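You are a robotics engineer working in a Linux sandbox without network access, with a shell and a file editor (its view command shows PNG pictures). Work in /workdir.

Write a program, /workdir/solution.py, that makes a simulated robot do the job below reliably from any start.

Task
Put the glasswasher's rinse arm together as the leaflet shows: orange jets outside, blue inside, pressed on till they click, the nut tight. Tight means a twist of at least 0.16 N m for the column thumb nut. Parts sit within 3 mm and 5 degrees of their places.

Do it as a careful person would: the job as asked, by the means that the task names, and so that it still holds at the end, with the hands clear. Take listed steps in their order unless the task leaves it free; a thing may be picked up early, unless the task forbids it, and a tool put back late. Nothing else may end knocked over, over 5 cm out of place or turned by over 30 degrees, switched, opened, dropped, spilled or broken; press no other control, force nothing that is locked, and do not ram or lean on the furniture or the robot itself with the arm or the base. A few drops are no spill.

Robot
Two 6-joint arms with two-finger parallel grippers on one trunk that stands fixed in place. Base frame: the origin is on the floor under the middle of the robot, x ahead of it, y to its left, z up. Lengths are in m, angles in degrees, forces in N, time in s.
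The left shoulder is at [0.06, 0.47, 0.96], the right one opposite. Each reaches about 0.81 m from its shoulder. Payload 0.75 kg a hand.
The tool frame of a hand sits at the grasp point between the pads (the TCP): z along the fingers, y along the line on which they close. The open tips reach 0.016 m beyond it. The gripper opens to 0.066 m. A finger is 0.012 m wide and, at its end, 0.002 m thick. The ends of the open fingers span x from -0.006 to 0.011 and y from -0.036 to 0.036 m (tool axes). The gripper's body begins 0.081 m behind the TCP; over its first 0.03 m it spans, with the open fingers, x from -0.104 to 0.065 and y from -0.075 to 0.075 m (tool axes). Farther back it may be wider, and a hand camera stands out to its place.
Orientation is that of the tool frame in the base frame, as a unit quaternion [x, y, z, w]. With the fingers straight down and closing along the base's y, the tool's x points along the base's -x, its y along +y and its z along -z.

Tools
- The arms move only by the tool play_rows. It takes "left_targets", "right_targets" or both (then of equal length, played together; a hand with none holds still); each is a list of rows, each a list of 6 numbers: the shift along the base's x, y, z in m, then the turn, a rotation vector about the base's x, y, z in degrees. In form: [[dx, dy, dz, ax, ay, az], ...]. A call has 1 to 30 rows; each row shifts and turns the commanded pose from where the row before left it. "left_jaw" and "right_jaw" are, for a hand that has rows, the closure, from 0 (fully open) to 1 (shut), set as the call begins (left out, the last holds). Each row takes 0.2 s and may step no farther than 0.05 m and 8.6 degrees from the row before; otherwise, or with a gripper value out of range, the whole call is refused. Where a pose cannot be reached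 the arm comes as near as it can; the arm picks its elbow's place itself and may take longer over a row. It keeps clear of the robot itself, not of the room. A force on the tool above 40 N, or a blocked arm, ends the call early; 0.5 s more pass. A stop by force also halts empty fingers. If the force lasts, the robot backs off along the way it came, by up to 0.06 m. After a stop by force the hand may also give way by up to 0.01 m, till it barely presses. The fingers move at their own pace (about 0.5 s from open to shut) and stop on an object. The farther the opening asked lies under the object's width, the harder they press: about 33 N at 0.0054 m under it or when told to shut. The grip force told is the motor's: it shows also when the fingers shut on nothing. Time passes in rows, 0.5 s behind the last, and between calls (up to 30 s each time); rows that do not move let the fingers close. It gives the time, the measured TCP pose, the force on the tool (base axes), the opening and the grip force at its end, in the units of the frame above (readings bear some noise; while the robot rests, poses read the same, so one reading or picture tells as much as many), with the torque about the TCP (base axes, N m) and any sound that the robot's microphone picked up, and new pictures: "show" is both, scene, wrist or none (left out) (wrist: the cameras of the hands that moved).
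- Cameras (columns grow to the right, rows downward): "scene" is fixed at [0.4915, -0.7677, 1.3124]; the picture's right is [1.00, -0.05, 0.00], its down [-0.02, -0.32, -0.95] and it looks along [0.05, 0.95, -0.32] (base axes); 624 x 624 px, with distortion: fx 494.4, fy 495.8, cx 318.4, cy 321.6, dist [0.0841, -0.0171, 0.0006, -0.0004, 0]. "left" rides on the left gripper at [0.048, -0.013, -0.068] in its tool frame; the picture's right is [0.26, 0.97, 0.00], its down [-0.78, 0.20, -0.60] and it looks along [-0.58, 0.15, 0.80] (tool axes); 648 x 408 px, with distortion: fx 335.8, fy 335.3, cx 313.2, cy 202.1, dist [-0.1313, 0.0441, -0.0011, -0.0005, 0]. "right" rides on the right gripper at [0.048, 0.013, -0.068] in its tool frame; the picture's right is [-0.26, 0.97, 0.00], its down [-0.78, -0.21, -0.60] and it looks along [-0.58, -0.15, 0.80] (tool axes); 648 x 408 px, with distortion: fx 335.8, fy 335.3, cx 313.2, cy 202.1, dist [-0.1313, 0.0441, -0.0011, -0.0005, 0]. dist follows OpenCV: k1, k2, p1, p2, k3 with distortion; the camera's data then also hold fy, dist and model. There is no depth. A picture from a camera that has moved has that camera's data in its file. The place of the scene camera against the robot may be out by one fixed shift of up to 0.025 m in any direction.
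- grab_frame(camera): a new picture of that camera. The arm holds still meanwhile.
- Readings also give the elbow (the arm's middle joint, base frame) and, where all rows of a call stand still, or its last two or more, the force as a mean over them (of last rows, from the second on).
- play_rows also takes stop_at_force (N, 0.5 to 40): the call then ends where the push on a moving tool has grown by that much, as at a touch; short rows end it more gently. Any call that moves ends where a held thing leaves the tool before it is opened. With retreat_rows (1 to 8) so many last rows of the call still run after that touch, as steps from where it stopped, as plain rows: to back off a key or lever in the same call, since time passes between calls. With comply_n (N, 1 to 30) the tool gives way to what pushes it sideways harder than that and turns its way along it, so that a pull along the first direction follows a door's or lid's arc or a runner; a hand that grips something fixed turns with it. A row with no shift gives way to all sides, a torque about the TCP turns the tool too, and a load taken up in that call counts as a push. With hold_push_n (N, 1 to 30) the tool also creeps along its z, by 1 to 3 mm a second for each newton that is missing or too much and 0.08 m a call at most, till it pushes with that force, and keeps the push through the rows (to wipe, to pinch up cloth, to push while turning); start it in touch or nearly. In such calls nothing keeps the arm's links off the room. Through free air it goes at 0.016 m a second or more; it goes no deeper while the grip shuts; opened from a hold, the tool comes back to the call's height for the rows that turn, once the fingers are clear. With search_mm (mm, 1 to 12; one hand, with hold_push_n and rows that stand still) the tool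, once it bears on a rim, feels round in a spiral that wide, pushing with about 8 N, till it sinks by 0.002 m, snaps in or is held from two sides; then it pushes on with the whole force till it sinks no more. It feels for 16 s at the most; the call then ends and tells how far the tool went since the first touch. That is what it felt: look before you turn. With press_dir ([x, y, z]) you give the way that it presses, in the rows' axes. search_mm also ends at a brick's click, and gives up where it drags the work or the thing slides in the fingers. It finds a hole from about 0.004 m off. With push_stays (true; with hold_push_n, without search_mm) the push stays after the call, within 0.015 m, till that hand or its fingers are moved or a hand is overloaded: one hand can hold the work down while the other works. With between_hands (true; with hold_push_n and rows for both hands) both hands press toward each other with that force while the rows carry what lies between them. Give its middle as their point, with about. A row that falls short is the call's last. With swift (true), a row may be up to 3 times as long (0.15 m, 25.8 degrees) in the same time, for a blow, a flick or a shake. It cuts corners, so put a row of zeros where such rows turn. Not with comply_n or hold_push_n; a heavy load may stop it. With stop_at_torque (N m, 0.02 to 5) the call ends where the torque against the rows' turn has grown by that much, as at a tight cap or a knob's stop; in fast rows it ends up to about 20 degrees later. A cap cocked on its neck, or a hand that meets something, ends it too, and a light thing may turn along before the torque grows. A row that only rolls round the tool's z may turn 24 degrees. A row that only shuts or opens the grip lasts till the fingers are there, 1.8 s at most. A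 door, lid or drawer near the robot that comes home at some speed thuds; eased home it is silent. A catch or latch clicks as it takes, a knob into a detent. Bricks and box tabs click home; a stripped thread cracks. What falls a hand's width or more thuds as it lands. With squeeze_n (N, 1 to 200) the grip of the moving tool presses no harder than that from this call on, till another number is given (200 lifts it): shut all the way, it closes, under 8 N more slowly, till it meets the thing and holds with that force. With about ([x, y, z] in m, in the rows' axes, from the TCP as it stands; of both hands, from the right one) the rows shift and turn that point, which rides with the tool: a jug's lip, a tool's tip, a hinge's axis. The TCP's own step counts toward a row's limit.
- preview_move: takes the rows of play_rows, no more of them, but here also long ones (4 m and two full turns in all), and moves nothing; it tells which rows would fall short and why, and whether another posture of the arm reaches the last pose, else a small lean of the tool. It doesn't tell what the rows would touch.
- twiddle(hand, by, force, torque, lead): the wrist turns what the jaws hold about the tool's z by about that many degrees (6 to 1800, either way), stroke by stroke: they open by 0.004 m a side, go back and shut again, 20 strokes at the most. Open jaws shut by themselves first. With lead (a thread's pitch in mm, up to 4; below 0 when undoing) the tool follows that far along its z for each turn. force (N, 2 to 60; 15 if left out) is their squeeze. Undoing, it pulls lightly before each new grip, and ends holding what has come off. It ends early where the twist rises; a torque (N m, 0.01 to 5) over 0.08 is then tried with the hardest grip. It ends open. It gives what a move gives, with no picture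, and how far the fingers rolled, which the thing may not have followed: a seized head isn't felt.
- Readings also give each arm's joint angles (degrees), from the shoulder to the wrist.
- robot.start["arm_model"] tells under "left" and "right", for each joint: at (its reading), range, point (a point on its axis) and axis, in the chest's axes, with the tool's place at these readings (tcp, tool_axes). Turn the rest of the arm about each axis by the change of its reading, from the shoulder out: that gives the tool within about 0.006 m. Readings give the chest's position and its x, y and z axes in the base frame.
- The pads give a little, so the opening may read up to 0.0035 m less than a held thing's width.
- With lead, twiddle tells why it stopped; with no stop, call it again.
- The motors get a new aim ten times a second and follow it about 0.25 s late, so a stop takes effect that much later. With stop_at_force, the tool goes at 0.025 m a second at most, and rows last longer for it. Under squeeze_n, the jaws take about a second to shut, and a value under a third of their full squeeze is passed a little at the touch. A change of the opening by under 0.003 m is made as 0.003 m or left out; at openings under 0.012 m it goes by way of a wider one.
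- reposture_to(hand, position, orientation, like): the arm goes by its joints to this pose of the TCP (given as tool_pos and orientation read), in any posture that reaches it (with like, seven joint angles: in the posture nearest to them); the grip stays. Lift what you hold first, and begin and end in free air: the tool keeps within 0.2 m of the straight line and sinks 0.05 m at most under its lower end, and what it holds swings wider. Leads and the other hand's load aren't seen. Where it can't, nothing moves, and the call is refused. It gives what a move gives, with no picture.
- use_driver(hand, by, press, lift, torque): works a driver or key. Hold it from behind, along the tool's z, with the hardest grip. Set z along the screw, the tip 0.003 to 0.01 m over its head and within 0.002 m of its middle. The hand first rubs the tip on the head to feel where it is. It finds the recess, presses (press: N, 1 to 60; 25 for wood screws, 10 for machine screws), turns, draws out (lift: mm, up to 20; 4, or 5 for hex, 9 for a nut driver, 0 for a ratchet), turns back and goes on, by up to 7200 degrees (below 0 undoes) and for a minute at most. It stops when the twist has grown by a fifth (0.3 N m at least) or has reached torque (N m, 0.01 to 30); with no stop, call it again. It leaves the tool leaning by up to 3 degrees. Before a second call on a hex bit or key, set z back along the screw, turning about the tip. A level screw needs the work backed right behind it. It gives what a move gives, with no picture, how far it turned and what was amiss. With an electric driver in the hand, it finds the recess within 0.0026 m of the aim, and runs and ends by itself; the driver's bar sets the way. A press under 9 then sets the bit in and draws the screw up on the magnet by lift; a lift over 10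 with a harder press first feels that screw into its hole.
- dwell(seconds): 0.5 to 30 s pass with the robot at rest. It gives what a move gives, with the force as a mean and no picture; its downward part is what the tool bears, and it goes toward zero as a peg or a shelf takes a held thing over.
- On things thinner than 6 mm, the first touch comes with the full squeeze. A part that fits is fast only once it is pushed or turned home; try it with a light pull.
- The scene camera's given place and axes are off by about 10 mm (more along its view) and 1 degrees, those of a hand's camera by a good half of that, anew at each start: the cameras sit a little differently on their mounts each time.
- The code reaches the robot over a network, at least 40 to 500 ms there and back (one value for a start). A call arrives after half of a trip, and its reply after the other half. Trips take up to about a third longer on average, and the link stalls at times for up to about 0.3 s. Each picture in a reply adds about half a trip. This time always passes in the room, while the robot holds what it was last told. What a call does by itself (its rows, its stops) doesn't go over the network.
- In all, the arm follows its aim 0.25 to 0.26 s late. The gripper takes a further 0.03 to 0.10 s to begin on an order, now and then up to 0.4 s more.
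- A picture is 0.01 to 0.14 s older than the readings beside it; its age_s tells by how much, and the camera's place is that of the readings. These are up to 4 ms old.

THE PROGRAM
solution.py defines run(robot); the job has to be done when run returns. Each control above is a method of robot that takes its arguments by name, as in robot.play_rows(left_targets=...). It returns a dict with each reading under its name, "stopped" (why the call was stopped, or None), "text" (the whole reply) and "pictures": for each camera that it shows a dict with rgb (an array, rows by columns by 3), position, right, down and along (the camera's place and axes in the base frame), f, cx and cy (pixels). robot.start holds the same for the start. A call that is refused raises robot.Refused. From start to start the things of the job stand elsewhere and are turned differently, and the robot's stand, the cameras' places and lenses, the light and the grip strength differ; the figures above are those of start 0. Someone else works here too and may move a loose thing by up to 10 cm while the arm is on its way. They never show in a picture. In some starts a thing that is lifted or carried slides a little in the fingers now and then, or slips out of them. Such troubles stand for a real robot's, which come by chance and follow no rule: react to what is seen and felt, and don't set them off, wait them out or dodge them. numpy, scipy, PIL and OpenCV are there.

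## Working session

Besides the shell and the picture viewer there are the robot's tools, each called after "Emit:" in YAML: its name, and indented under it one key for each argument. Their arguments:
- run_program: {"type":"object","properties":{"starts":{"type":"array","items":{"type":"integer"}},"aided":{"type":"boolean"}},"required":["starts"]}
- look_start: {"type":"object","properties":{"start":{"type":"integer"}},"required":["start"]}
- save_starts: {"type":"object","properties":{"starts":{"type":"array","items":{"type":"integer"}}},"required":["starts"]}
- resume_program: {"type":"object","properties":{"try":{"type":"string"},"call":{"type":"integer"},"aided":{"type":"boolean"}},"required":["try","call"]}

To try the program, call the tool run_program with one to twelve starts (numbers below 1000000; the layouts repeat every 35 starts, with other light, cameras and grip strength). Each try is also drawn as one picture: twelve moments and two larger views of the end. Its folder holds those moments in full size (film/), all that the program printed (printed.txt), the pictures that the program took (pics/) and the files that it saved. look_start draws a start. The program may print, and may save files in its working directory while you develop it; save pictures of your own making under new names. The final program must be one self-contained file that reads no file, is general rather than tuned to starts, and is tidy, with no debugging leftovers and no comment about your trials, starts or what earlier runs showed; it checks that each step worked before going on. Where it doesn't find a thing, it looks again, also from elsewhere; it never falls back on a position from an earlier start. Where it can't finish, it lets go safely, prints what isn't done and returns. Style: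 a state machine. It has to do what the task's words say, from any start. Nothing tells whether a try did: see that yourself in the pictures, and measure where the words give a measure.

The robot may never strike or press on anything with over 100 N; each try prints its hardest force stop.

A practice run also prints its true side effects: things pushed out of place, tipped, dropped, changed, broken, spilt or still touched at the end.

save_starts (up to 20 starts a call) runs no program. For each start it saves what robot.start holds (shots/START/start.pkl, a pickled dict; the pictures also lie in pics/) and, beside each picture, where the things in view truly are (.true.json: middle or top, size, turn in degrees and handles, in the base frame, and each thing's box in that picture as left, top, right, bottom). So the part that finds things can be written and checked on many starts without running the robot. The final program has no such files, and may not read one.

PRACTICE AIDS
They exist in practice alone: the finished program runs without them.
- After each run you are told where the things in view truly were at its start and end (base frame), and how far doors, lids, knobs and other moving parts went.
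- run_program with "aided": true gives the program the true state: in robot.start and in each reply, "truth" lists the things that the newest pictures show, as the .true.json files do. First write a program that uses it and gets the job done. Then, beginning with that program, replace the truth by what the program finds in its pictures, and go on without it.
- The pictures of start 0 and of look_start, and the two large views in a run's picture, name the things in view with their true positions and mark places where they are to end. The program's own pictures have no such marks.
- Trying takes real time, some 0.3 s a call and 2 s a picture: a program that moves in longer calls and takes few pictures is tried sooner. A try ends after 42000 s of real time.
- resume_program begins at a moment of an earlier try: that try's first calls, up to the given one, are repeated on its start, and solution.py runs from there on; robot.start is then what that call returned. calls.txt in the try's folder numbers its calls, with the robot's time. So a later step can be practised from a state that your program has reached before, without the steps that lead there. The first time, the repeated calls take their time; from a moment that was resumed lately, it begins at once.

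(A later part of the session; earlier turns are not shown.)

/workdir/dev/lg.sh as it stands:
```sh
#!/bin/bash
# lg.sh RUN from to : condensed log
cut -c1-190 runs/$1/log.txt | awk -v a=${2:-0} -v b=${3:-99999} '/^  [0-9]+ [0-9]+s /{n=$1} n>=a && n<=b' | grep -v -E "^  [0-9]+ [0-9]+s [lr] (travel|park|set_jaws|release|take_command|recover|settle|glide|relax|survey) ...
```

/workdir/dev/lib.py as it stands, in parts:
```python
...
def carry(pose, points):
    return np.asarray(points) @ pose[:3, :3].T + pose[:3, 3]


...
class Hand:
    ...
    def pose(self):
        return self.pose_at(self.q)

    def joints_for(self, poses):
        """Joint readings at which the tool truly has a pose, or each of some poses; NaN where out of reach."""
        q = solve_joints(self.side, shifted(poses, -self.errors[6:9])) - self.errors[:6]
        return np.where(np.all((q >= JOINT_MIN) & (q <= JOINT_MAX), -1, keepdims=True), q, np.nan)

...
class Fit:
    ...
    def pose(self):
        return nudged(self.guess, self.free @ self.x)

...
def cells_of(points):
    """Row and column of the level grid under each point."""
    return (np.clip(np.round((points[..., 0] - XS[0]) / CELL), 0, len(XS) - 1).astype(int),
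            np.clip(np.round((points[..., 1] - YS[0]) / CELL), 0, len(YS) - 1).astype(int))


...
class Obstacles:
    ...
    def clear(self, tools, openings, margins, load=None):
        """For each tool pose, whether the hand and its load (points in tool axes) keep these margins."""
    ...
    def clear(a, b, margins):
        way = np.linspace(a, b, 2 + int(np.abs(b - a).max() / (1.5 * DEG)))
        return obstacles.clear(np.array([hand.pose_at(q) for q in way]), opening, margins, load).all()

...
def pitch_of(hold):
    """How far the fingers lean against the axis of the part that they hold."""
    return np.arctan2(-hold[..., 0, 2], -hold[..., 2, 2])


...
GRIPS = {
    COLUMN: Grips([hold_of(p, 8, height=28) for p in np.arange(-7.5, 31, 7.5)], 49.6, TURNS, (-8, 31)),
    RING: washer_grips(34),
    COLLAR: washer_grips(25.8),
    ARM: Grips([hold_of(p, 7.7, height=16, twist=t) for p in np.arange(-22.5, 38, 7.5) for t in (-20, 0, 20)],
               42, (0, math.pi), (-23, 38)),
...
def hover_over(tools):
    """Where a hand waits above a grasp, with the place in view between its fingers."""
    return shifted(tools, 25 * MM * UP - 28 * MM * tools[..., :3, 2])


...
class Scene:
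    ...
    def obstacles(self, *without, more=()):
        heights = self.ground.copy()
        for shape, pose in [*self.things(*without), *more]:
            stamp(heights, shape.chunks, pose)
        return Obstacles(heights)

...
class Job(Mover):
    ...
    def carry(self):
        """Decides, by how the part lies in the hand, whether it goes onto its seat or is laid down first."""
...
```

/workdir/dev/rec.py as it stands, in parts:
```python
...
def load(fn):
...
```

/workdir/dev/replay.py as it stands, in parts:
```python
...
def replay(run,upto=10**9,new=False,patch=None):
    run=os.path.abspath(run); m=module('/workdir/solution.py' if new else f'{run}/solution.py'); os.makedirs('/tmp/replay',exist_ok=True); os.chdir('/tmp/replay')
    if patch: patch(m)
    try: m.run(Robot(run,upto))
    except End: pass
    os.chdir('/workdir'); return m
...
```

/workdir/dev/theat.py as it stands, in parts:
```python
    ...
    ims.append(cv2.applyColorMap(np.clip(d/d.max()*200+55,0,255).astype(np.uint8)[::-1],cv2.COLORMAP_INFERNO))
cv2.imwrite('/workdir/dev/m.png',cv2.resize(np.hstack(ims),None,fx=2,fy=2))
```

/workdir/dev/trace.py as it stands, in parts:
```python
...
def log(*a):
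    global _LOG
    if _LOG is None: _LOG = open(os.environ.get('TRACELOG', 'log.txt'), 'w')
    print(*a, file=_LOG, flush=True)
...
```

```bash
cd /workdir && cat src/60_finding* src/20_camera*; ls runs | tail -12
```

```text
# ------------------------------------------------------------------ finding things

CELL = 2 * MM
XS, YS = np.arange(0.1, 0.96, CELL), np.arange(-0.6, 0.76, CELL)
BOARD_SIZE = np.array([0.58, 0.255])
BOARD_SHAPE = Shape(Bar([(-290, -127.5), (290, -127.5), (290, 127.5), (-290, 127.5)], -0.5, 0))
PEG = Shape(Turned([(0, 0), (4, 0), (4, 7), (0, 7)]))
PEGS = np.array([[-0.125, -0.068, 0], [0.125, -0.068, 0]])


def cells_of(points):
    """Row and column of the level grid under each point."""
    return (np.clip(np.round((points[..., 0] - XS[0]) / CELL), 0, len(XS) - 1).astype(int),
            np.clip(np.round((points[..., 1] - YS[0]) / CELL), 0, len(YS) - 1).astype(int))


def covered(view, things, margin=2):
    """Mask of the pixels that the fingers or these things (shape, pose) take up."""
    mask = np.zeros_like(view.hidden)
    for shape, pose in things:
        if (pose[:3, 3] - view.eye) @ view.camera[:3, 2] > 0:
            shape.draw(mask, pose, view)
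    return view.hidden | cv2.dilate(mask, np.ones((2 * margin + 1,) * 2))


def evidence(views, colours, height, others=(), stride=1):
    """Per cell of the level grid, the share of the views that show one of these colours there.

    On the finest grid, which is for small parts, only what differs from its surroundings counts.
    """
    xs, ys = XS[::stride], YS[::stride]
    votes, looks = np.zeros((2, len(xs), len(ys)), np.float32)
    for view in views:
        uv, seen = top_down(view, xs, ys, height)
        shown = sample(np.isin(view.colours, colours).astype(np.float32), uv)
        if stride == 1:
            rgb = sample(view.rgb, uv)
            shown *= np.clip(cv2.absdiff(rgb, cv2.medianBlur(rgb, 29)).max(2) / np.float32(25) - 0.6, 0, 1)
        steep = 1 / (1 + ((xs[:, None] - view.eye[0]) ** 2 + (ys - view.eye[1]) ** 2) / (view.eye[2] - height) ** 2)
        weight = steep * (seen & (steep > 0.12) & (sample(covered(view, others), uv) == 0))
        votes += weight * shown
        looks += weight
    return votes / (looks + 0.05)


def standing_out(shown, size, margin, angles=(0.0,), stride=1, count=5):
    """Where a patch of this size (a diameter, or length and width) most stands out: score, place and angle."""
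    reach = round((np.max(size) / 2 + margin) * 1.1 / (CELL * stride))
    x, y = np.mgrid[-reach:reach + 1, -reach:reach + 1] * CELL * stride
    scores = []
    for a in angles:
        along, across = x * math.cos(a) + y * math.sin(a), y * math.cos(a) - x * math.sin(a)
        beyond = np.hypot(x, y) - size / 2 if np.isscalar(size) else \
            np.maximum(np.abs(along) - size[0] / 2, np.abs(across) - size[1] / 2)
        inner, outer = beyond <= 0, (beyond > 0) & (beyond < margin)
        scores.append(cv2.filter2D(shown, -1, (inner / inner.sum() - outer / outer.sum()).astype(np.float32)))
    best = np.max(scores, 0)
    rows, columns = np.nonzero((best == cv2.dilate(best, np.ones((9, 9)))) & (best > 0.1))
    peaks = sorted(zip(best[rows, columns], rows, columns), reverse=True)[:count]
    return [(score, np.array([XS[i * stride], YS[j * stride], BOARD]), angles[np.argmax([s[i, j] for s in scores])])
            for score, i, j in peaks]


def best_views(views, shape, pose, count):
    """The views that show most of a thing, from near."""
    def worth(view):
        uv = view.project(carry(pose, shape.skin[::7]))
        shown = np.mean(view.inside(uv) & (sample(view.hidden, uv) == 0))
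        return shown ** 2 / np.linalg.norm(view.eye - pose[:3, 3])
    ranked = sorted(views, key=worth, reverse=True)[:count]
    return [view for view in ranked if worth(view) > 0.35 * worth(ranked[0]) > 0]


class Board:
    """The green board on the top: the ground that the parts lie on."""

    def __init__(self, pose):
        self.pose = pose

    @classmethod
    def find(cls, views):
        shown = evidence(views, (GREEN,), BOARD, stride=3)
        for score, place, angle in standing_out(shown, BOARD_SIZE, 0.03, np.radians(np.arange(-130, -49, 2.5)), 3, 1):
            if score > 0.5:
                guess = frame(rot_z(angle), place)
                return cls(Fit(BOARD_SHAPE, guess, freedom(0.005, turn=0.03, rise=0), views, reaches=(10, 6, 4)).pose)
        return None

    def beyond(self, points):
        """How far outside the board's edge the points lie; below zero on it."""
        return (np.abs(carry(inverse(self.pose), points)[..., :2]) - BOARD_SIZE / 2).max(-1)

    def rest(self, shape, pose, eye=None):
        """The pose, moved up or down (or along the line of sight) till the shape rests on the board or the top."""
        way = UP if eye is None else (eye - pose[:3, 3]) / max(eye[2] - pose[2, 3], 0.03)
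        for _ in range(3):
            skin = carry(pose, shape.skin)
            ground = BOARD - np.clip((self.beyond(skin) + 2 * MM) / (3 * MM), 0, 1) * BOARD_THICKNESS
            pose = shifted(pose, way * (ground - skin[:, 2]).max())
        return pose


def lying(tilt, toward):
    return rot_z(toward) @ rot_y(tilt)


def tilt_of(pose):
    return angle_between(pose[:3, 2], UP)


def rested_fit(shape, guess, views, board, others):
    """Fits a thing that lies on the ground, preferring to have it flat, unless the pictures show it leaning."""
    free = Fit(shape, guess, freedom(4 * MM, 12 * DEG, 12 * DEG, 3 * MM), views, others, (8, 5, 4, 3))
    if shape in (ARM, COLUMN):
        axes = turn_onto(free.pose[:3, 2], UP) @ free.pose[:3, :3]
    else:
        axes = lying(round(tilt_of(free.pose) / (90 * DEG)) * 90 * DEG, heading(free.pose[:3, 2]))
    guess = board.rest(shape, frame(axes, free.pose[:3, 3]), views[0].eye)
    flat = Fit(shape, guess, freedom(3 * MM, 0, 8 * DEG, 1.5 * MM), views, others, (5, 3, 3))
    guess = board.rest(shape, free.pose, views[0].eye)
    leaning = Fit(shape, guess, freedom(3 * MM, 5 * DEG, 5 * DEG, 2 * MM), views, others, (4, 3, 3))
    at_edge = np.ptp(np.sign(board.beyond(carry(leaning.pose, 1.15 * shape.skin)))) > 0
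    leaning.score -= 0.04 if at_edge else 0.15
    return max(flat, leaning, key=lambda fit: fit.score)


def recognise(shape, place, angle, views, board, others):
    """The best fit of a shape near a place, out of all the ways it may lie."""
    tilts = {ARM: (), COLUMN: (10,), RING: (30, 60, 90), COLLAR: (30, 60, 90)}.get(shape, (30, 60, 90, 120, 150))
    ways = [rot_z(angle)] + [lying(t * DEG, a * DEG) for t in tilts for a in range(0, 360, 30)]
    ways += [lying(math.pi, 0)] if shape in (NUT, JET) else []
    views = best_views(views, shape, frame(ways[0], place), 4)
    if not views:
        return None
    guesses = [slide(shape, board.rest(shape, frame(way, place)), views[:3], 10 * MM, others) for way in ways]
    guesses = [guesses[0]] + sorted(guesses[1:], key=lambda g: -g[1])[:4]
    return max((rested_fit(shape, guess, views, board, others) for guess, _ in guesses), key=lambda fit: fit.score)


# How each kind of part stands out from above: size of its patch, margin round it, height, angles to try, stride.
PATCHES = {COLUMN: (0.124, 0.02, 0.922, (0.0,), 2), ARM: ((0.28, 0.028), 0.014, 0.926, np.radians(range(0, 180, 4)), 2),
           RING: (0.032, 0.012, 0.918, (0.0,), 1), NUT: (0.028, 0.012, 0.918, (0.0,), 1),
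           COLLAR: (0.026, 0.012, 0.915, (0.0,), 1), JET: (0.019, 0.012, 0.915, (0.0,), 1)}
LOOK_ALIKE = {RING: NUT, NUT: RING}
SURE = {COLUMN: 0.5, ARM: 0.55, RING: 0.66, COLLAR: 0.64, JET: 0.62, NUT: 0.62}


def search(shape, colours, views, board, others=(), wanted=1):
    """Fits of the things of this shape and colour that the views show on or near the board, the likeliest first."""
    size, margin, height, angles, stride = PATCHES[shape]
    shown = evidence(views, colours, height, others, stride)
    peaks = [peak for peak in standing_out(shown, size, margin, angles, stride, 30) if board.beyond(peak[1]) < 0.18]
    found = []
    for _, place, angle in sorted(peaks, key=lambda p: max(0, 2 * board.beyond(p[1])) - p[0])[:wanted + 5]:
        fit = recognise(shape, place, angle, views, board, others)
        if fit is None or fit.score < 0.75 * SURE[shape] or any(np.linalg.norm((f.pose - fit.pose)[:3, 3]) < 0.012 for f in found):
            continue
        rival = shape in LOOK_ALIKE and recognise(LOOK_ALIKE[shape], place, angle, views, board, others)
        if not rival or rival.score < fit.score:
            found.append(fit)
        if sum(fit.score > SURE[shape] for fit in found) >= wanted:
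            break
    return sorted(found, key=lambda fit: -fit.score)[:wanted]


def clutter_heights(views, board, things):
    """How high other things may stand round the board: behind it, and wherever the views show no bare top."""
    cells = np.stack([*np.meshgrid(XS, YS, indexing='ij'), np.zeros((len(XS), len(YS)))], -1)
    behind = carry(inverse(board.pose), cells)[..., 1] - BOARD_SIZE[1] / 2
    bare = np.kron(evidence(views, (WOOD, ORANGE, PALE), TABLE, stride=2), np.ones((2, 2)))[:len(XS), :len(YS)]
    taken = (bare < 0.4) & (board.beyond(cells) > 0.012) & (behind > -BOARD_SIZE[1] - 0.06)
    heights = np.minimum(1.3 * CELL * cv2.distanceTransform(taken.astype(np.uint8), cv2.DIST_L2, 3), 0.11)
    heights = np.maximum(heights, np.interp(behind, [0.036, 0.04, 0.08, 0.15, 0.16], [0, 0.065, 0.105, 0.105, 0.25]))
    own = np.zeros(heights.shape, np.float32)
    for shape, pose in things:
        stamp(own, shape.chunks, pose)
        heights[np.linalg.norm((cells - pose[:3, 3])[..., :2], axis=-1) < 0.06] *= 0.3
    return np.where(cv2.dilate(own, np.ones((21, 21))) > 0, TABLE, TABLE + heights).astype(np.float32)


def stamp(heights, chunks, pose):
    """Raises a map of heights to the top of each chunk, over the chunk's outline."""
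    for chunk in chunks:
        points = carry(pose, chunk)
        cells = np.stack(cells_of(points)[::-1], -1).astype(np.int32)
        low, high = cells.min(0), cells.max(0) + 1
        patch = heights[low[1]:high[1], low[0]:high[0]]
        inside = cv2.fillConvexPoly(np.zeros(patch.shape, np.uint8), cv2.convexHull(cells - low), 1)
        np.maximum(patch, inside * points[:, 2].max(), out=patch)


# ------------------------------------------------------------------ pictures

OTHER, GREEN, WOOD, PALE, BLUE, ORANGE, RED = range(7)


def colours_of(rgb):
    """The colour of each pixel. Warm tones are pale, wood or orange by their saturation against the top's."""
    hue, saturation, value = cv2.split(cv2.cvtColor(cv2.GaussianBlur(rgb, (0, 0), 1.0), cv2.COLOR_RGB2HSV))
    warm = (hue >= 7) & (hue <= 32) & (value >= 70)
    wood = np.median(np.r_[saturation[warm & (saturation > 60)][::20], np.full(100, 105)])
    tests = {GREEN: (hue >= 55) & (hue <= 99) & (saturation >= 35) & (value >= 35),
             PALE: (saturation < 0.55 * wood) & (value >= 60),
             WOOD: warm & (saturation <= wood + 38),
             ORANGE: warm,
             BLUE: (hue >= 100) & (hue <= 125) & (saturation >= 70) & (value >= 40),
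             RED: ((hue < 7) | (hue >= 170)) & (saturation >= 90) & (value >= 40)}
    return np.select(list(tests.values()), list(tests), OTHER).astype(np.uint8)


class View:
    """A hand camera's picture, with the joint readings and the opening at which it was taken."""

    def __init__(self, hand, picture):
        self.hand = hand
        self.q = hand.q.copy()
        self.opening = hand.opening
        self.rgb = np.ascontiguousarray(picture['rgb'][:, :, :3])
        self.size = np.array(self.rgb.shape[1::-1])
        self.focal = np.array([picture['f'], picture.get('fy', picture['f'])], float)
        self.centre = np.array([picture['cx'], picture['cy']], float)
        self.lens = np.array(picture.get('dist', np.zeros(5)), float)
        self.locate()

    def locate(self):
        self.tool = self.hand.pose_at(self.q)
        self.camera = self.tool @ self.hand.mount

    @property
    def eye(self):
        return self.camera[:3, 3]

    def hidden(self):
        return finger_mask(self, 3)

    def colours(self):
        return colours_of(self.rgb)

    def tones(self):
        return cv2.GaussianBlur(self.rgb.astype(np.int16) * 16, (0, 0), 0.6)

    def grain(self):
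        """The edges' directions as vectors of twice their angle, blurred, with weak and strong edges nearly alike."""
        gx, gy = (cv2.Sobel(self.tones, cv2.CV_32F, *order, scale=1 / 128) for order in ((1, 0), (0, 1)))
        doubled = np.dstack([(gx * gx - gy * gy).sum(2), 2 * (gx * gy).sum(2)])
        power = np.linalg.norm(doubled, axis=2, keepdims=True)
        doubled *= (self.hidden == 0)[..., None] * 1000 / (power + 150)
        return cv2.GaussianBlur(doubled, (0, 0), 1.5).astype(np.int16)

    def pixels(self, local):
        """Pixels of points in camera axes; far outside the picture for points that the lens can't see."""
        depth = np.maximum(local[..., 2], 1e-4)
        x, y = local[..., 0] / depth, local[..., 1] / depth
        r2 = x * x + y * y
        shrink = np.sqrt(np.minimum(1, 2.6 / (r2 + 1e-12)))
        x, y, r2 = x * shrink, y * shrink, np.minimum(r2, 2.6)
        k1, k2, p1, p2, k3 = self.lens
        radial = 1 + r2 * (k1 + r2 * (k2 + r2 * k3))
        bent = np.stack([x * radial + 2 * p1 * x * y + p2 * (r2 + 2 * x * x),
                         y * radial + p1 * (r2 + 2 * y * y) + 2 * p2 * x * y], -1)
        return bent * self.focal + self.centre

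    def project(self, points):
        return self.pixels((np.asarray(points) - self.eye) @ self.camera[:3, :3])

    def local_rays(self, uv):
        matrix = np.array([[self.focal[0], 0, self.centre[0]], [0, self.focal[1], self.centre[1]], [0, 0, 1]])
        flat = cv2.undistortPointsIter(np.asarray(uv, float).reshape(-1, 1, 2), matrix, self.lens,
                                       None, None, (cv2.TERM_CRITERIA_COUNT, 12, 0)).reshape(-1, 2)
        return np.c_[flat, np.ones(len(flat))]

    def on_plane(self, uv, height):
        rays = self.local_rays(uv) @ self.camera[:3, :3].T
        return self.eye + rays * ((height - self.eye[2]) / np.minimum(rays[:, 2], -1e-3))[:, None]

    def inside(self, uv, margin=2):
        return np.all((uv >= margin) & (uv <= self.size - 1 - margin), -1)


def sample(image, uv):
    """Bilinear samples of an image at an array of pixels."""
    flat = np.asarray(uv, np.float32).reshape(-1, 2)
    count = len(flat)
    grid = np.zeros((count // 1000 + 1, 1000, 2), np.float32)
    grid.reshape(-1, 2)[:count] = flat
    values = cv2.remap(image, grid, None, cv2.INTER_LINEAR, borderMode=cv2.BORDER_REPLICATE)
    return values.reshape((-1,) + image.shape[2:])[:count].reshape(uv.shape[:-1] + image.shape[2:])


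def edge_strengths(view, uv, normals, reach):
    """How sharply the colour changes along each normal, at whole pixels from -reach to reach."""
    across = np.arange(-reach - 0.5, reach + 1)[None, :, None] * normals[:, None, :]
    along = (normals[:, ::-1] * [-1, 1])[:, None, :]
    colours = sum(sample(view.tones, uv[:, None, :] + across + k * along) for k in (-1.2, 0, 1.2)) / 48
    return np.linalg.norm(np.diff(colours, axis=1), axis=2)


def nearest_edges(strengths, spread):
    """Per row the offset of the strongest edge near the middle, and its strength."""
    reach = strengths.shape[1] // 2
    inner = strengths[:, 1:-1]
    peaks = (inner >= strengths[:, :-2]) & (inner >= strengths[:, 2:])
    offsets = np.arange(1 - reach, reach)
    best = (np.sqrt(inner) * peaks * np.exp(-0.5 * (offsets / spread) ** 2)).argmax(1)
    rows = np.arange(len(best))
    a, b, c = (strengths[rows, best + k] for k in range(3))
    fraction = np.clip(0.5 * (c - a) / np.maximum(2 * b - a - c, 1e-6), -0.5, 0.5)
    return offsets[best] + fraction, b * peaks[rows, best]


020_start5
020_start8
021_start1
021_start19
021_start20
021_start21
021_start26
021_start3
021_start32
021_start35
021_start6
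021_start8
```

```bash
cd /workdir && for s in 8 26 35 3 1 6; do echo "#### $s"; grep -E "PLACE.*seat -?0.125| press |lowered.*of \[(1[0-9]|[0-9])\.|^== (press_home|set_jet)" runs/021_start$s/log.txt | awk '/PLACE.*0.125/{on=1} on' | head -24 | cut -c1-150; done
```

```text
#### 8
     PLACE left cost 2.7 hold p-45 at [286 145 987] yaw 31 pitch -45 open 32 q[-35 18 90 -42 91 -57] seat 0.125
== set_jet orange jet t=523 cpu=74
     lowered [0.4 0.3 -5.8] of [5.8 1.8 -2.2 -6.2 -10.2]
  237 544s l press     r3 [294.4 152.1 986.1] F[5 -2 16] w14.6   
  238 546s l press     r3 [294.7 152.6 984.8] F[-1 1 18] w14.6  snap 
  239 547s l press     r2 [295.1 151.5 987.1] F[-1 2 3] w14.6   
     PLACE left cost 3.5 hold p-52 at [505 22 988] yaw 90 pitch -52 open 32 q[-33 37 62 -53 56 -100] seat -0.125
== set_jet orange jet t=567 cpu=76
     lowered [-0.5 -1.5 -4.7] of [5.8 1.8 -2.2 -6.2 -10.2]
  259 582s l press     r3 [504.3 30.2 984.2] F[-9 6 14] w14.6  snap 
  260 583s l press     r2 [503.5 29.5 985.6] F[-6 5 3] w14.6   
     lowered [0.0 0.1 1.2] of [14.9 6.9 -1.0]
     lowered [0.3 -0.6 -0.4] of [3.0 -1.5]
     lowered [0.1 -0.5 -0.3] of [2.0 -2.0 -5.0]
#### 26
     PLACE left cost 2.6 hold p-45 at [560 264 988] yaw 147 pitch -45 open 32 q[-19 11 101 -20 29 -145] seat 0.125
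== set_jet orange jet t=273 cpu=44
     lowered [1.5 -1.6 -3.4] of [5.8 1.8 -2.2 -6.2 -10.2]
  144 288s l press     r3 [554.0 269.1 988.3] F[4 -0 17] w14.7   
  145 289s l press     r3 [553.5 269.6 987.6] F[-2 1 18] w14.7  snap 
  146 290s l press     r2 [554.1 268.2 988.9] F[-4 1 5] w14.7   
     lowered [-0.7 0.2 0.0] of [3.0 -1.5]
     PLACE left cost 2.6 hold p-45 at [372 98 988] yaw -139 pitch -45 open 32 q[-67 34 64 45 99 75] seat -0.125
== set_jet orange jet t=354 cpu=48
     lowered [-0.0 -0.2 -3.4] of [5.8 1.8 -2.2 -6.2 -10.2]
  186 369s l press     r3 [363.8 92.3 987.7] F[0 -0 15] w14.6   
  187 370s l press     r3 [361.2 91.8 984.9] F[1 -7 20] w14.6   
  188 372s l press     r3 [357.8 89.8 980.5] F[-5 5 17] w14.7   
  189 373s l press     r2 [364.4 91.4 989.2] F[-4 7 2] w14.6   
== press_home orange jet t=377 cpu=48
     lowered [0.7 -0.9 -5.0] of [0.0 -4.0 -8.0 -12.0 -16.0 -20.0]
  202 392s l press     r3 [369.8 96.6 1008.1] F[1 -2 16] w0.0   
  203 393s l press     r3 [368.2 96.9 1005.4] F[5 -6 21] w0.0  snap 
  204 394s l press     r2 [369.0 97.6 1008.5] F[2 -2 7] w0.0   
     lowered [1.0 -2.0 2.6] of [14.9 6.9 -1.0]
     lowered [-0.7 1.7 1.2] of [3.0 -1.5]
     lowered [-0.4 -0.1 2.1] of [2.0 -2.0 -5.0]
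     lowered [-0.1 0.5 -1.0] of [2.0 -2.0 -5.0]
#### 35
     PLACE left cost 2.7 hold p-45 at [331 166 988] yaw -169 pitch -45 open 32 q[-69 4 109 49 68 79] seat 0.125
== set_jet orange jet t=314 cpu=49
     lowered [-0.2 0.0 -5.3] of [5.8 1.8 -2.2 -6.2 -10.2]
  161 330s l press     r3 [319.8 165.4 984.3] F[3 -7 15] w14.5   
  162 331s l press     r3 [318.3 166.0 981.5] F[1 -3 18] w14.5   
  163 332s l press     r3 [317.2 166.1 980.1] F[0 -2 21] w14.5   
  164 334s l press     r3 [315.4 165.6 978.2] F[-2 2 22] w14.5   
  165 335s l press     r3 [313.2 165.8 975.4] F[-4 1 22] w14.5   
  166 336s l press     r2 [320.2 165.1 985.6] F[1 -0 2] w14.5   
== press_home orange jet t=341 cpu=50
     lowered [-0.1 -1.0 -7.6] of [0.0 -4.0 -8.0 -12.0 -16.0 -20.0]
  177 353s l press     r3 [329.0 166.5 1005.1] F[1 -1 18] w0.0   
  178 354s l press     r3 [328.4 167.5 1003.2] F[2 -1 21] w0.0  snap 
  179 356s l press     r2 [328.6 167.0 1005.5] F[-6 7 2] w0.0   
     lowered [0.1 1.5 0.4] of [3.0 -1.5]
     PLACE left cost 3.4 hold p-53 at [570 87 988] yaw 101 pitch -53 open 32 q[-24 37 62 -52 56 -105] seat -0.125
== set_jet orange jet t=420 cpu=54
     lowered [1.9 -0.6 8.9] of [5.8 1.8 -2.2 -6.2 -10.2]
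     lowered [0.5 -0.5 6.4] of [5.8 1.8 -2.2 -6.2 -10.2]
     lowered [-1.1 -2.0 2.6] of [5.8 1.8 -2.2 -6.2 -10.2]
     lowered [0.5 -0.7 -5.0] of [5.8 1.8 -2.2 -6.2 -10.2]
  252 477s l press     r3 [566.6 93.4 984.1] F[9 -4 18] w14.5   
  253 478s l press     r3 [566.9 94.4 983.3] F[1 -2 19] w14.5  snap 
  254 479s l press     r2 [566.1 92.6 985.0] F[8 -3 4] w14.5   
#### 3
     PLACE right cost 3.3 hold p-52 at [413 16 989] yaw -113 pitch -52 open 32 q[50 20 90 37 23 136] seat -0.125
== set_jet orange jet t=265 cpu=42
     lowered [2.1 -0.4 -2.9] of [5.8 1.8 -2.2 -6.2 -10.2]
  152 278s r press     r3 [409.4 4.8 984.9] F[5 4 16] w14.6   
  153 280s r press     r3 [409.5 2.8 982.1] F[2 -1 16] w14.6  snap 
  154 281s r press     r2 [410.1 5.2 986.0] F[-0 0 3] w14.6   
     PLACE left cost 3.6 hold p-53 at [450 263 988] yaw -159 pitch -53 open 32 q[-49 6 112 61 59 77] seat 0.125
== set_jet orange jet t=304 cpu=44
     lowered [0.5 -0.1 -3.9] of [5.8 1.8 -2.2 -6.2 -10.2]
  179 321s l press     r3 [441.7 260.9 985.1] F[1 0 16] w14.6  snap 
  180 322s l press     r2 [441.2 260.4 986.6] F[-3 5 2] w14.6   
     lowered [0.3 -0.5 -1.0] of [14.9 6.9 -1.0]
     lowered [1.3 0.3 -0.4] of [3.0 -1.5]
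     lowered [-0.1 -0.7 2.9] of [2.0 -2.0 -5.0]
     lowered [-0.5 0.8 -1.6] of [2.0 -2.0 -5.0]
#### 1
     PLACE right cost 2.7 hold p-45 at [270 108 989] yaw -76 pitch -45 open 32 q[59 30 70 39 54 117] seat 0.125
== set_jet orange jet t=327 cpu=45
     lowered [0.5 1.4 -3.8] of [5.8 1.8 -2.2 -6.2 -10.2]
  188 345s r press     r3 [267.4 99.5 982.2] F[-0 1 12] w14.5   
  189 346s r press     r3 [262.9 99.1 975.2] F[1 3 16] w14.5   
  190 347s r press     r2 [272.5 100.0 989.2] F[6 8 5] w14.5   
== press_home orange jet t=351 cpu=46
     lowered [-1.1 -2.7 -7.2] of [0.0 -4.0 -8.0 -12.0 -16.0 -20.0]
  202 367s l press     r3 [271.4 108.2 1002.3] F[0 -3 16] w0.0   
  203 368s l press     r3 [268.6 106.1 998.2] F[-2 -1 16] w0.0   
  204 370s l press     r3 [266.1 106.2 995.4] F[-3 -2 18] w0.0   
  205 371s l press     r3 [264.2 104.8 992.3] F[-6 -2 19] w0.0   
  206 372s l press     r2 [272.7 107.2 1005.3] F[-2 2 6] w0.0   
     lowered [-0.6 0.1 1.1] of [3.0 -1.5]
     PLACE left cost 3.9 hold p-52 at [512 39 988] yaw 89 pitch -52 open 32 q[-30 37 61 -52 61 -99] seat -0.125
== set_jet orange jet t=420 cpu=50
     lowered [-0.1 -0.7 -5.3] of [5.8 1.8 -2.2 -6.2 -10.2]
  251 438s l press     r3 [514.2 53.9 982.9] F[-8 4 13] w14.9   
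  252 440s l press     r3 [515.7 56.1 981.1] F[9 -4 21] w14.9   
  253 441s l press     r3 [518.0 58.6 978.7] F[1 -1 21] w14.9   
  254 442s l press     r3 [520.2 61.9 976.4] F[11 -5 25] w15.0   
  255 443s l press     r3 [523.8 68.0 971.6] F[8 -4 26] w15.1   
  256 444s l press     r3 [514.6 56.0 984.9] F[-7 4 2] w15.0   
== press_home orange jet t=448 cpu=51
#### 6
     PLACE left cost 3.4 hold p-52 at [492 205 988] yaw 75 pitch -52 open 32 q[-11 29 76 -52 88 -76] seat 0.125
== set_jet orange jet t=268 cpu=44
     lowered [1.8 -0.6 -1.9] of [5.8 1.8 -2.2 -6.2 -10.2]
  154 283s l press     r3 [498.2 216.5 985.8] F[-5 -0 15] w14.8  snap 
  155 284s l press     r2 [498.0 213.7 988.2] F[-1 -0 6] w14.8   
     PLACE left cost 2.6 hold p-44 at [314 30 989] yaw -151 pitch -44 open 32 q[-76 37 58 43 102 76] seat -0.125
== set_jet orange jet t=306 cpu=46
     lowered [0.9 -1.0 -3.3] of [5.8 1.8 -2.2 -6.2 -10.2]
  179 322s l press     r3 [302.4 22.5 986.1] F[2 -11 17] w14.8   
  180 323s l press     r3 [298.6 21.0 981.8] F[-0 -3 17] w14.8   
  181 324s l press     r3 [295.3 20.0 977.7] F[0 -10 20] w14.8   
  182 325s l press     r2 [304.6 22.9 988.7] F[-2 3 5] w14.8   
== press_home orange jet t=329 cpu=47
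     lowered [0.6 -2.7 -4.3] of [0.0 -4.0 -8.0 -12.0 -16.0 -20.0]
  197 343s l press     r3 [307.4 23.2 1006.5] F[4 -7 19] w0.0   
  198 344s l press     r3 [302.4 20.8 1000.2] F[-2 -0 14] w0.0   
  199 345s l press     r3 [300.3 19.6 996.8] F[-1 -5 18] w0.0   
  200 346s l press     r2 [309.3 24.9 1009.3] F[-5 11 -0] w0.0   
== press_home orange jet t=353 cpu=47
     lowered [0.6 -1.8 -3.7] of [0.0 -4.0 -8.0 -12.0 -16.0 -20.0]
  213 361s l press     r3 [308.7 22.1 1007.5] F[3 -6 18] w0.0   
  214 362s l press     r3 [305.3 19.9 1002.3] F[-2 3 14] w0.0   
  215 363s l press     r3 [302.7 18.3 999.1] F[-2 -4 17] w0.0   
  216 364s l press     r2 [309.8 21.9 1008.5] F[-2 3 3] w0.0   
```

```bash
cd /workdir && for s in 8 1 6 20 32 19 21 26 35 3; do echo "#### $s: $(grep -E '^calib' runs/021_start$s/log.txt | cut -c1-30) $(grep -E 'assembly True' runs/021_start$s/log.txt | tail -1 | cut -c1-170)"; grep -E "SETBACK" runs/021_start$s/log.txt | sort | uniq -c; done
```

```text
#### 8: calib (1.3116121024052023, 622      assembly True [394.5 85.1 912.6] t0.3 [394.2 84.9 912.6] y148.5 s0.79 n703   TRUE [397 77 960] y-32 t0   TRUE [396 77 973] y-33 t0
      1 !! SETBACK the left hand's move ended early (stopped in row 2 (left hand): the arm was blocked; the commanded pose is now the measured one)
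      1 !! SETBACK the rinse arm caught on the stud
      1 !! SETBACK the rinse arm does not line up with its seat
#### 1: calib (0.9258711469547456, 184      assembly True [392.8 71.9 912.8] t0.2 [392.9 71.7 912.8] y169.0 s0.78 n305   TRUE [390 66 960] y-132 t0   TRUE [391 66 973] y-12 t0
      1 !! SETBACK the left hand's move ended early (stopped in row 2 (left hand): the held thing left the tool; the commanded pose is now the measured one)
      8 !! SETBACK the orange jet has not clicked
#### 6: calib (1.0434719923001987, 109      assembly True [407.9 113.5 912.0] t0.0 [407.8 113.5 912.0] y46.1 s0.68 n109   TRUE [394 123 960] y-118 t0   TRUE [394 123 973] y49 t0
      8 !! SETBACK the orange jet has not clicked
#### 20: calib (1.2550505529315228, 780      assembly True [394.8 66.3 911.1] t0.5 [394.1 66.2 911.1] y23.6 s0.79 n497   TRUE [397 69 960] y-94 t0   TRUE [396 69 973] y-156 t0
      7 !! SETBACK a pose is out of reach of the left hand
      1 !! SETBACK the orange jet has not clicked
#### 32: calib (1.1821261383508717, 859      assembly True [375.0 94.2 912.1] t0.1 [375.0 94.3 912.1] y5.9 s0.69 n99   TRUE [371 96 960] y-153 t0   TRUE [371 96 973] y7 t0
      6 !! SETBACK the orange jet has not clicked
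      1 !! SETBACK the orange jet is not seen on its seat
      1 !! SETBACK the orange jet is nowhere to be seen
      1 !! SETBACK the rinse arm is not where it was
#### 19: calib (1.1683361827818444, 154      assembly True [413.5 137.7 911.2] t0.1 [413.5 137.5 911.2] y0.0 s0.74 n300   TRUE [408 143 960] y123 t0 
      8 !! SETBACK no hand can take the rinse arm where it lies
      1 !! SETBACK the fingers missed the white ring
#### 21: calib (1.12401540754046, 1455)      assembly True [385.8 211.1 912.9] t0.2 [386.0 211.3 912.9] y33.5 s0.76 n228   TRUE [390 209 960] y92 t0   TRUE [390 209 973] y33 t0
      8 !! SETBACK the orange jet has not clicked
      2 !! SETBACK the rinse arm does not line up with its seat
#### 26: calib (1.0086436232237004, 167      assembly True [465.9 181.7 912.4] t0.0 [465.9 181.8 912.4] y40.3 s0.81 n649   TRUE [461 187 960] y-119 t0   TRUE [461 187 973] y-139 t0
      1 !! SETBACK a pose is out of reach of the left hand
      1 !! SETBACK the white ring is not where it was
#### 35: calib (1.3162192790843115, 100      assembly True [447.0 127.3 911.8] t0.3 [446.8 127.0 911.8] y156.9 s0.77 n697   TRUE [451 129 960] y-113 t0   TRUE [450 129 973] y-23 t0
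      1 !! SETBACK the white ring is not where it was
#### 3: calib (0.8977238804597173, 243      assembly True [428.8 139.9 912.0] t0.2 [429.0 139.8 912.0] y80.3 s0.81 n595   TRUE [429 140 960] y-92 t0   TRUE [428 139 973] y-100 t0
      1 !! SETBACK the fingers missed the thumb nut
```

```bash
cd /workdir && python - <<'E'
import json,glob,os,numpy as np
out=[]
for s in range(35):
    ts={}
    for f in glob.glob(f'shots/{s}/**/*.true.json',recursive=True):
        d=json.load(open(f)); d=d['things'] if isinstance(d,dict) and 'things' in d else d
        for t in d: ts[t['name']]=t
    c=ts.get('rinse column'); a=ts.get('rinse arm')
    if c is None: print(s,list(ts)[:5]); continue
    p=np.array(c['centre'])
    out.append(f"{s}: col {p[0]:.3f} {p[1]:.3f} dL {np.hypot(p[0]-.06,p[1]-.47):.2f} dR {np.hypot(p[0]-.06,p[1]+.47):.2f} arm {a and np.round(a['centre'][:2],2)} y{a and a['yaw']}")
print('\n'.join(out))
E
grep -h -E "thud|heard|snap.*snap" runs/02[01]*/log.txt | head -5
```

```text
0: col 0.453 0.128 dL 0.52 dR 0.72 arm [0.61 0.36] y-87.0
1: col 0.349 0.091 dL 0.48 dR 0.63 arm [0.55 0.09] y-90.0
2: col 0.430 0.140 dL 0.50 dR 0.71 arm [0.55 0.14] y-90.0
3: col 0.430 0.140 dL 0.50 dR 0.71 arm [0.56 0.16] y-84.0
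4: col 0.458 0.146 dL 0.51 dR 0.73 arm [0.6  0.14] y-90.0
5: col 0.430 0.090 dL 0.53 dR 0.67 arm [0.55 0.09] y-90.0
6: col 0.349 0.135 dL 0.44 dR 0.67 arm [0.59 0.13] y93.0
7: col 0.403 0.132 dL 0.48 dR 0.69 arm [0.59 0.12] y80.0
8: col 0.363 0.046 dL 0.52 dR 0.60 arm [ 0.61 -0.12] y-130.0
9: col 0.366 0.141 dL 0.45 dR 0.68 arm [0.55 0.14] y-90.0
10: col 0.395 0.133 dL 0.48 dR 0.69 arm [0.56 0.06] y77.0
11: col 0.388 0.108 dL 0.49 dR 0.66 arm [0.56 0.31] y-94.0
12: col 0.358 0.110 dL 0.47 dR 0.65 arm [0.53 0.04] y-88.0
13: col 0.395 0.085 dL 0.51 dR 0.65 arm [0.57 0.11] y-99.0
14: col 0.372 0.180 dL 0.43 dR 0.72 arm [ 0.59 -0.  ] y-102.0
15: col 0.362 0.031 dL 0.53 dR 0.58 arm [ 0.54 -0.18] y95.0
16: col 0.405 0.078 dL 0.52 dR 0.65 arm [0.59 0.14] y89.0
17: col 0.403 0.139 dL 0.48 dR 0.70 arm [0.53 0.16] y88.0
18: col 0.379 0.124 dL 0.47 dR 0.67 arm [0.57 0.18] y94.0
19: col 0.408 0.143 dL 0.48 dR 0.70 arm [0.58 0.14] y-100.0
20: col 0.422 0.038 dL 0.56 dR 0.62 arm [0.58 0.19] y-92.0
21: col 0.345 0.198 dL 0.39 dR 0.73 arm [0.55 0.19] y-90.0
22: col 0.480 0.140 dL 0.53 dR 0.74 arm [0.62 0.17] y92.0
23: col 0.353 0.191 dL 0.40 dR 0.72 arm [0.56 0.28] y-87.0
24: col 0.344 0.237 dL 0.37 dR 0.76 arm [0.58 0.28] y-89.0
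25: col 0.429 0.033 dL 0.57 dR 0.62 arm [0.59 0.08] y-94.0
26: col 0.462 0.186 dL 0.49 dR 0.77 arm [0.59 0.19] y-90.0
27: col 0.354 0.142 dL 0.44 dR 0.68 arm [0.59 0.27] y96.0
28: col 0.387 0.142 dL 0.46 dR 0.69 arm [0.59 0.12] y-89.0
29: col 0.361 0.247 dL 0.37 dR 0.78 arm [0.59 0.14] y80.0
30: col 0.415 0.117 dL 0.50 dR 0.69 arm [0.55 0.14] y-90.0
31: col 0.380 0.150 dL 0.45 dR 0.70 arm [0.55 0.14] y-90.0
32: col 0.325 0.130 dL 0.43 dR 0.66 arm [0.53 0.24] y-93.0
33: col 0.430 0.140 dL 0.50 dR 0.71 arm [0.55 0.14] y-90.0
34: col 0.480 0.090 dL 0.57 dR 0.70 arm [ 0.61 -0.16] y89.0
  270 543s l glide     r8 [260.3 36.4 1064.4] F[-7 15 -7] w0.0  thud, thud, thud 
```

```bash
cd /workdir && python - <<'E'
import pickle
f=open('runs/021_start3/log.pkl','rb')
while 1:
    try: e=pickle.load(f)
    except EOFError: break
    if e[2].get('heard'): print(repr(e[2]['heard']), '|', e[2]['text'][:400].replace('\n',' ; ')); break
E
for s in 8 1 6 20 32 21 26 35 3; do echo -n "$s: "; grep -E "snap" runs/021_start$s/log.txt | sed -E 's/.*F\[[^ ]+ [^ ]+ ([^]]+)\].*/\1/' | tr '\n' ' '; echo; done; bash dev/lg.sh 021_start19 0 200 | grep -v "^  [0-9]" | cut -c1-170 | head -50
```

```text
'snap' | clock: 171.3 ; left_tool_pos: [0.2912, 0.4678, 1.1641] ; left_orientation: [-0.002, 1.0, -0.004, 0.008] ; left_force: [2.4, 0.3, 0.9] ; left_mean force: [2.18, -0.28, 0.75] ; left_moment: [-0.03, -0.06, 0.01] ; left_gripper_width: 0.0575 ; left_gripper_force: 0.1 ; left_joint angles: [0.2, -21.3, 0.0, 91.3, 0.4, 109.2, 0.4] ; left_elbow: [0.0059, 0.4699, 1.261] ; right_tool_pos: [0.4166, 0.0668, 0.987] ; right_orientat
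8: 16 21 18 14 
1: 20 16 5 
6: 22 16 15 
20: 18 26 10 
32: 18 17 
21: 16 16 18 
26: 23 22 18 21 
35: 21 17 21 19 
3: 19 19 16 16 
== survey  t=0 cpu=0
calib (1.1683361827818444, 1547) [0.5 -0.6 0.5 -2.5 -2.5 2.3 0.0 -1.8 -1.6 6.5 3.1 -14.3 0.4 0.4 0.3] [0.3 0.1 -0.2 -2.6 -0.1 0.6 -0.0 1.8 -1.9 -2.9 6.1 -1.1 -0.1 -0.1 0.
     find rinse arm True [583.5 131.7 911.7] t0.0 h79 s0.79 c0.88   TRUE [579 138 925] y-100 t0
     find column True [412.8 137.5 911.3] t0.0 h-146 s0.78 c0.98   TRUE [408 143 960] y123 t0
     find white ring True [478.7 359.1 917.6] t0.0 h0 s0.92 c0.97   TRUE [473 365 918] y-63 t0
     find red collar True [404.3 10.7 916.7] t0.0 h0 s0.89 c0.82   TRUE [400 15 917] y-90 t0
     find blue jet True [414.6 309.5 919.2] t90.0 h145 s0.81 c0.99   TRUE [409 315 920] y-175 t90
     find blue jet True [486.3 -5.2 919.9] t90.0 h163 s0.82 c0.99   TRUE [483 0 920] y-168 t90
     find orange jet True [435.5 394.1 920.4] t90.0 h2 s0.87 c0.79   TRUE [430 400 920] y-16 t90
     find orange jet True [517.4 -185.7 910.1] t0.0 h0 s0.90 c0.84   TRUE [515 -181 910] y-100 t0
     find thumb nut True [353.2 -70.6 918.5] t0.0 h0 s0.79 c0.69   TRUE [349 -67 919] y110 t0
== choose  t=27 cpu=30
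== stand_column column t=27 cpu=30
     find column True [413.2 137.6 911.0] t0.0 h42 s0.70 c0.95   TRUE [408 143 960] y123 t0
== choose column t=64 cpu=31
== look_closely white ring t=64 cpu=31
     find white ring True [478.7 359.5 917.7] t0.0 h0 s0.89 c0.87   TRUE [473 365 918] y-63 t0
== pick white ring t=68 cpu=31
     PICK left cost 0.3 hold p-7 at [479 360 918] yaw -90 pitch -7 open 50 q[-19 20 88 10 77 67] seat None
     near [478.6 359.6 918.0] t0.0 d [-0.1 0.1 0.4 0.0 0.0 -0.0] s0.88 n96   TRUE [473 365 918] y-63 t0
     settled [0.6 -0.4 1.6]
     settled [0.1 0.5 0.4]
!! SETBACK the fingers missed the white ring
== recover white ring t=75 cpu=31
== choose white ring t=79 cpu=31
== look_closely white ring t=79 cpu=31
     find white ring True [488.3 299.8 917.5] t0.0 h0 s0.93 c0.94   TRUE [483 305 918] y-63 t0
== pick white ring t=80 cpu=33
     PICK left cost 0.3 hold p-7 at [488 300 918] yaw -90 pitch -7 open 50 q[-25 26 79 9 81 61] seat None
     near [488.6 299.7 917.6] t0.0 d [0.3 -0.0 0.1 -0.0 0.0 -0.0] s0.89 n96   TRUE [483 305 918] y-63 t0
     settled [-0.9 -0.1 -0.0]
     settled [-1.7 -0.4 -1.7]
     held [4.4 0.1 11.6] p-8.6 ay-0.1 taken [4.0 0.0 11.3] p-7.6 s0.82 n77 [490.0 297.6 970.4] t1.2   TRUE [485 303 971] y-63 t0
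== carry white ring t=95 cpu=33
     PLACE left cost 6.4 hold p-9 at [413 138 953] yaw -105 pitch -9 open 43 q[-47 31 64 10 92 56] seat col
== thread_on white ring t=95 cpu=33
     held [4.3 0.1 11.7] p-8.3 ay0.0 taken [4.0 0.0 11.3] p-7.6 s0.79 n77 [405.1 112.9 1032.3] t0.5   TRUE [400 119 1034] y-81 t1
     assembly True [413.6 137.4 911.2] t0.2 [413.7 137.2 911.2] y0.0 s0.73 n246   TRUE [408 143 960] y123 t0 
     settled [-0.6 0.5 3.5]
     stirred 1.2 [-0.2 0.1 1.6]
     lowered [-0.0 0.3 1.6] of [52.7 44.7 36.7 28.7 20.7 12.7 4.7 -1.0]
== verify white ring t=122 cpu=33
     assembly True [413.5 137.7 911.2] t0.1 [413.5 137.5 911.2] y0.0 s0.74 n300   TRUE [408 143 960] y123 t0 
     inplace white ring True d [0.4 -0.0 -0.5] s0.83 n70 c0.92   TRUE [409 143 954] y-81 t0
== choose white ring t=122 cpu=33
== look_closely rinse arm t=122 cpu=33
     find rinse arm True [584.3 131.8 912.5] t0.0 h79 s0.69 c0.96   TRUE [579 138 925] y-100 t0
== pick rinse arm t=131 cpu=34
     PICK left cost inf hold p-23 at [584 132 912] yaw 59 pitch -22 open 51 q[nan nan nan nan nan nan] seat None
!! SETBACK no hand can take the rinse arm where it lies
```

```bash
cd /workdir && cat > dev/t19.py <<'E'
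import sys; sys.path.insert(0,'/workdir/dev')
import replay, numpy as np, cv2, pickle
m=replay.replay('runs/021_start19',upto=int(sys.argv[1]))
J=m.JOB; sc=J.scene; arm=sc.arm
ob=sc.obstacles(arm)
h=ob.heights
im=cv2.applyColorMap(np.clip((h-0.9)/0.15*255,0,255).astype(np.uint8),cv2.COLORMAP_JET)
for p in m.carry(arm.pose,arm.shape.skin[::5]):
    i,j=m.cells_of(p); im[i,j]=255
im=cv2.resize(im[::-1,::-1],None,fx=1.5,fy=1.5,interpolation=cv2.INTER_NEAREST)
cv2.imwrite('dev/m.png',im)
g=m.GRIPS[m.ARM]
tools=g.tools(arm.pose[None],g.holds)[0]
for hand in J.hands:
    q=hand.joints_for(tools); qh=hand.joints_for(m.hover_over(tools))
    for k in range(len(g.holds)):
        for t in range(2):
            if not np.isnan(q[k,t]).any():
                T=tools[k,t][None]
                print(hand.side,k,t,round(m.pitch_of(g.holds[k])/m.DEG),np.round(q[k,t]/m.DEG),'hover',not np.isnan(qh[k,t]).any(),'clear',ob.clear(T,0.051,m.TIGHT),ob.clear(m.hover_over(T),0.051,m.TIGHT))
E
grep -n -B3 "no hand" runs/021_start19/log.txt | head -5 | cut -c1-100; grep -E "^  [0-9]+ 13[01]s" runs/021_start19/log.txt | head -2
```

```text
105-     find rinse arm True [584.3 131.8 912.5] t0.0 h79 s0.69 c0.96   TRUE [579 138 925] y-100 t0
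106-== pick rinse arm t=131 cpu=34
107-     PICK left cost inf hold p-23 at [584 132 912] yaw 59 pitch -22 open 51 q[nan nan nan nan na
108:!! SETBACK no hand can take the rinse arm where it lies
--
  49 130s l travel    r30 [572.8 168.9 1020.9] F[-9 4 -1] w65.5   
  50 131s l travel    r5 [581.3 170.3 989.9] F[-15 6 -2] w65.5   
```

```bash
cd /workdir && time python dev/t19.py 51 | head -40
```

```text
Setback: the fingers missed the white ring.
Setback: no hand can take the rinse arm where it lies.
left 2 0 -23 [ -27.   52.   34.  -16.   83. -127.] hover True clear [False] [ True]
left 20 1 23 [-28.  54.  30. -16.  85.  51.] hover False clear [ True] [ True]
left 23 1 30 [-25.  48.  44. -23.  74.  58.] hover True clear [False] [ True]
left 25 1 38 [-22.  61.  21. -34.  92.  74.] hover False clear [False] [False]
left 26 1 38 [-24.  44.  53. -32.  67.  65.] hover True clear [False] [ True]
real	0m34.816s
user	0m37.426s
sys	0m1.664s
```

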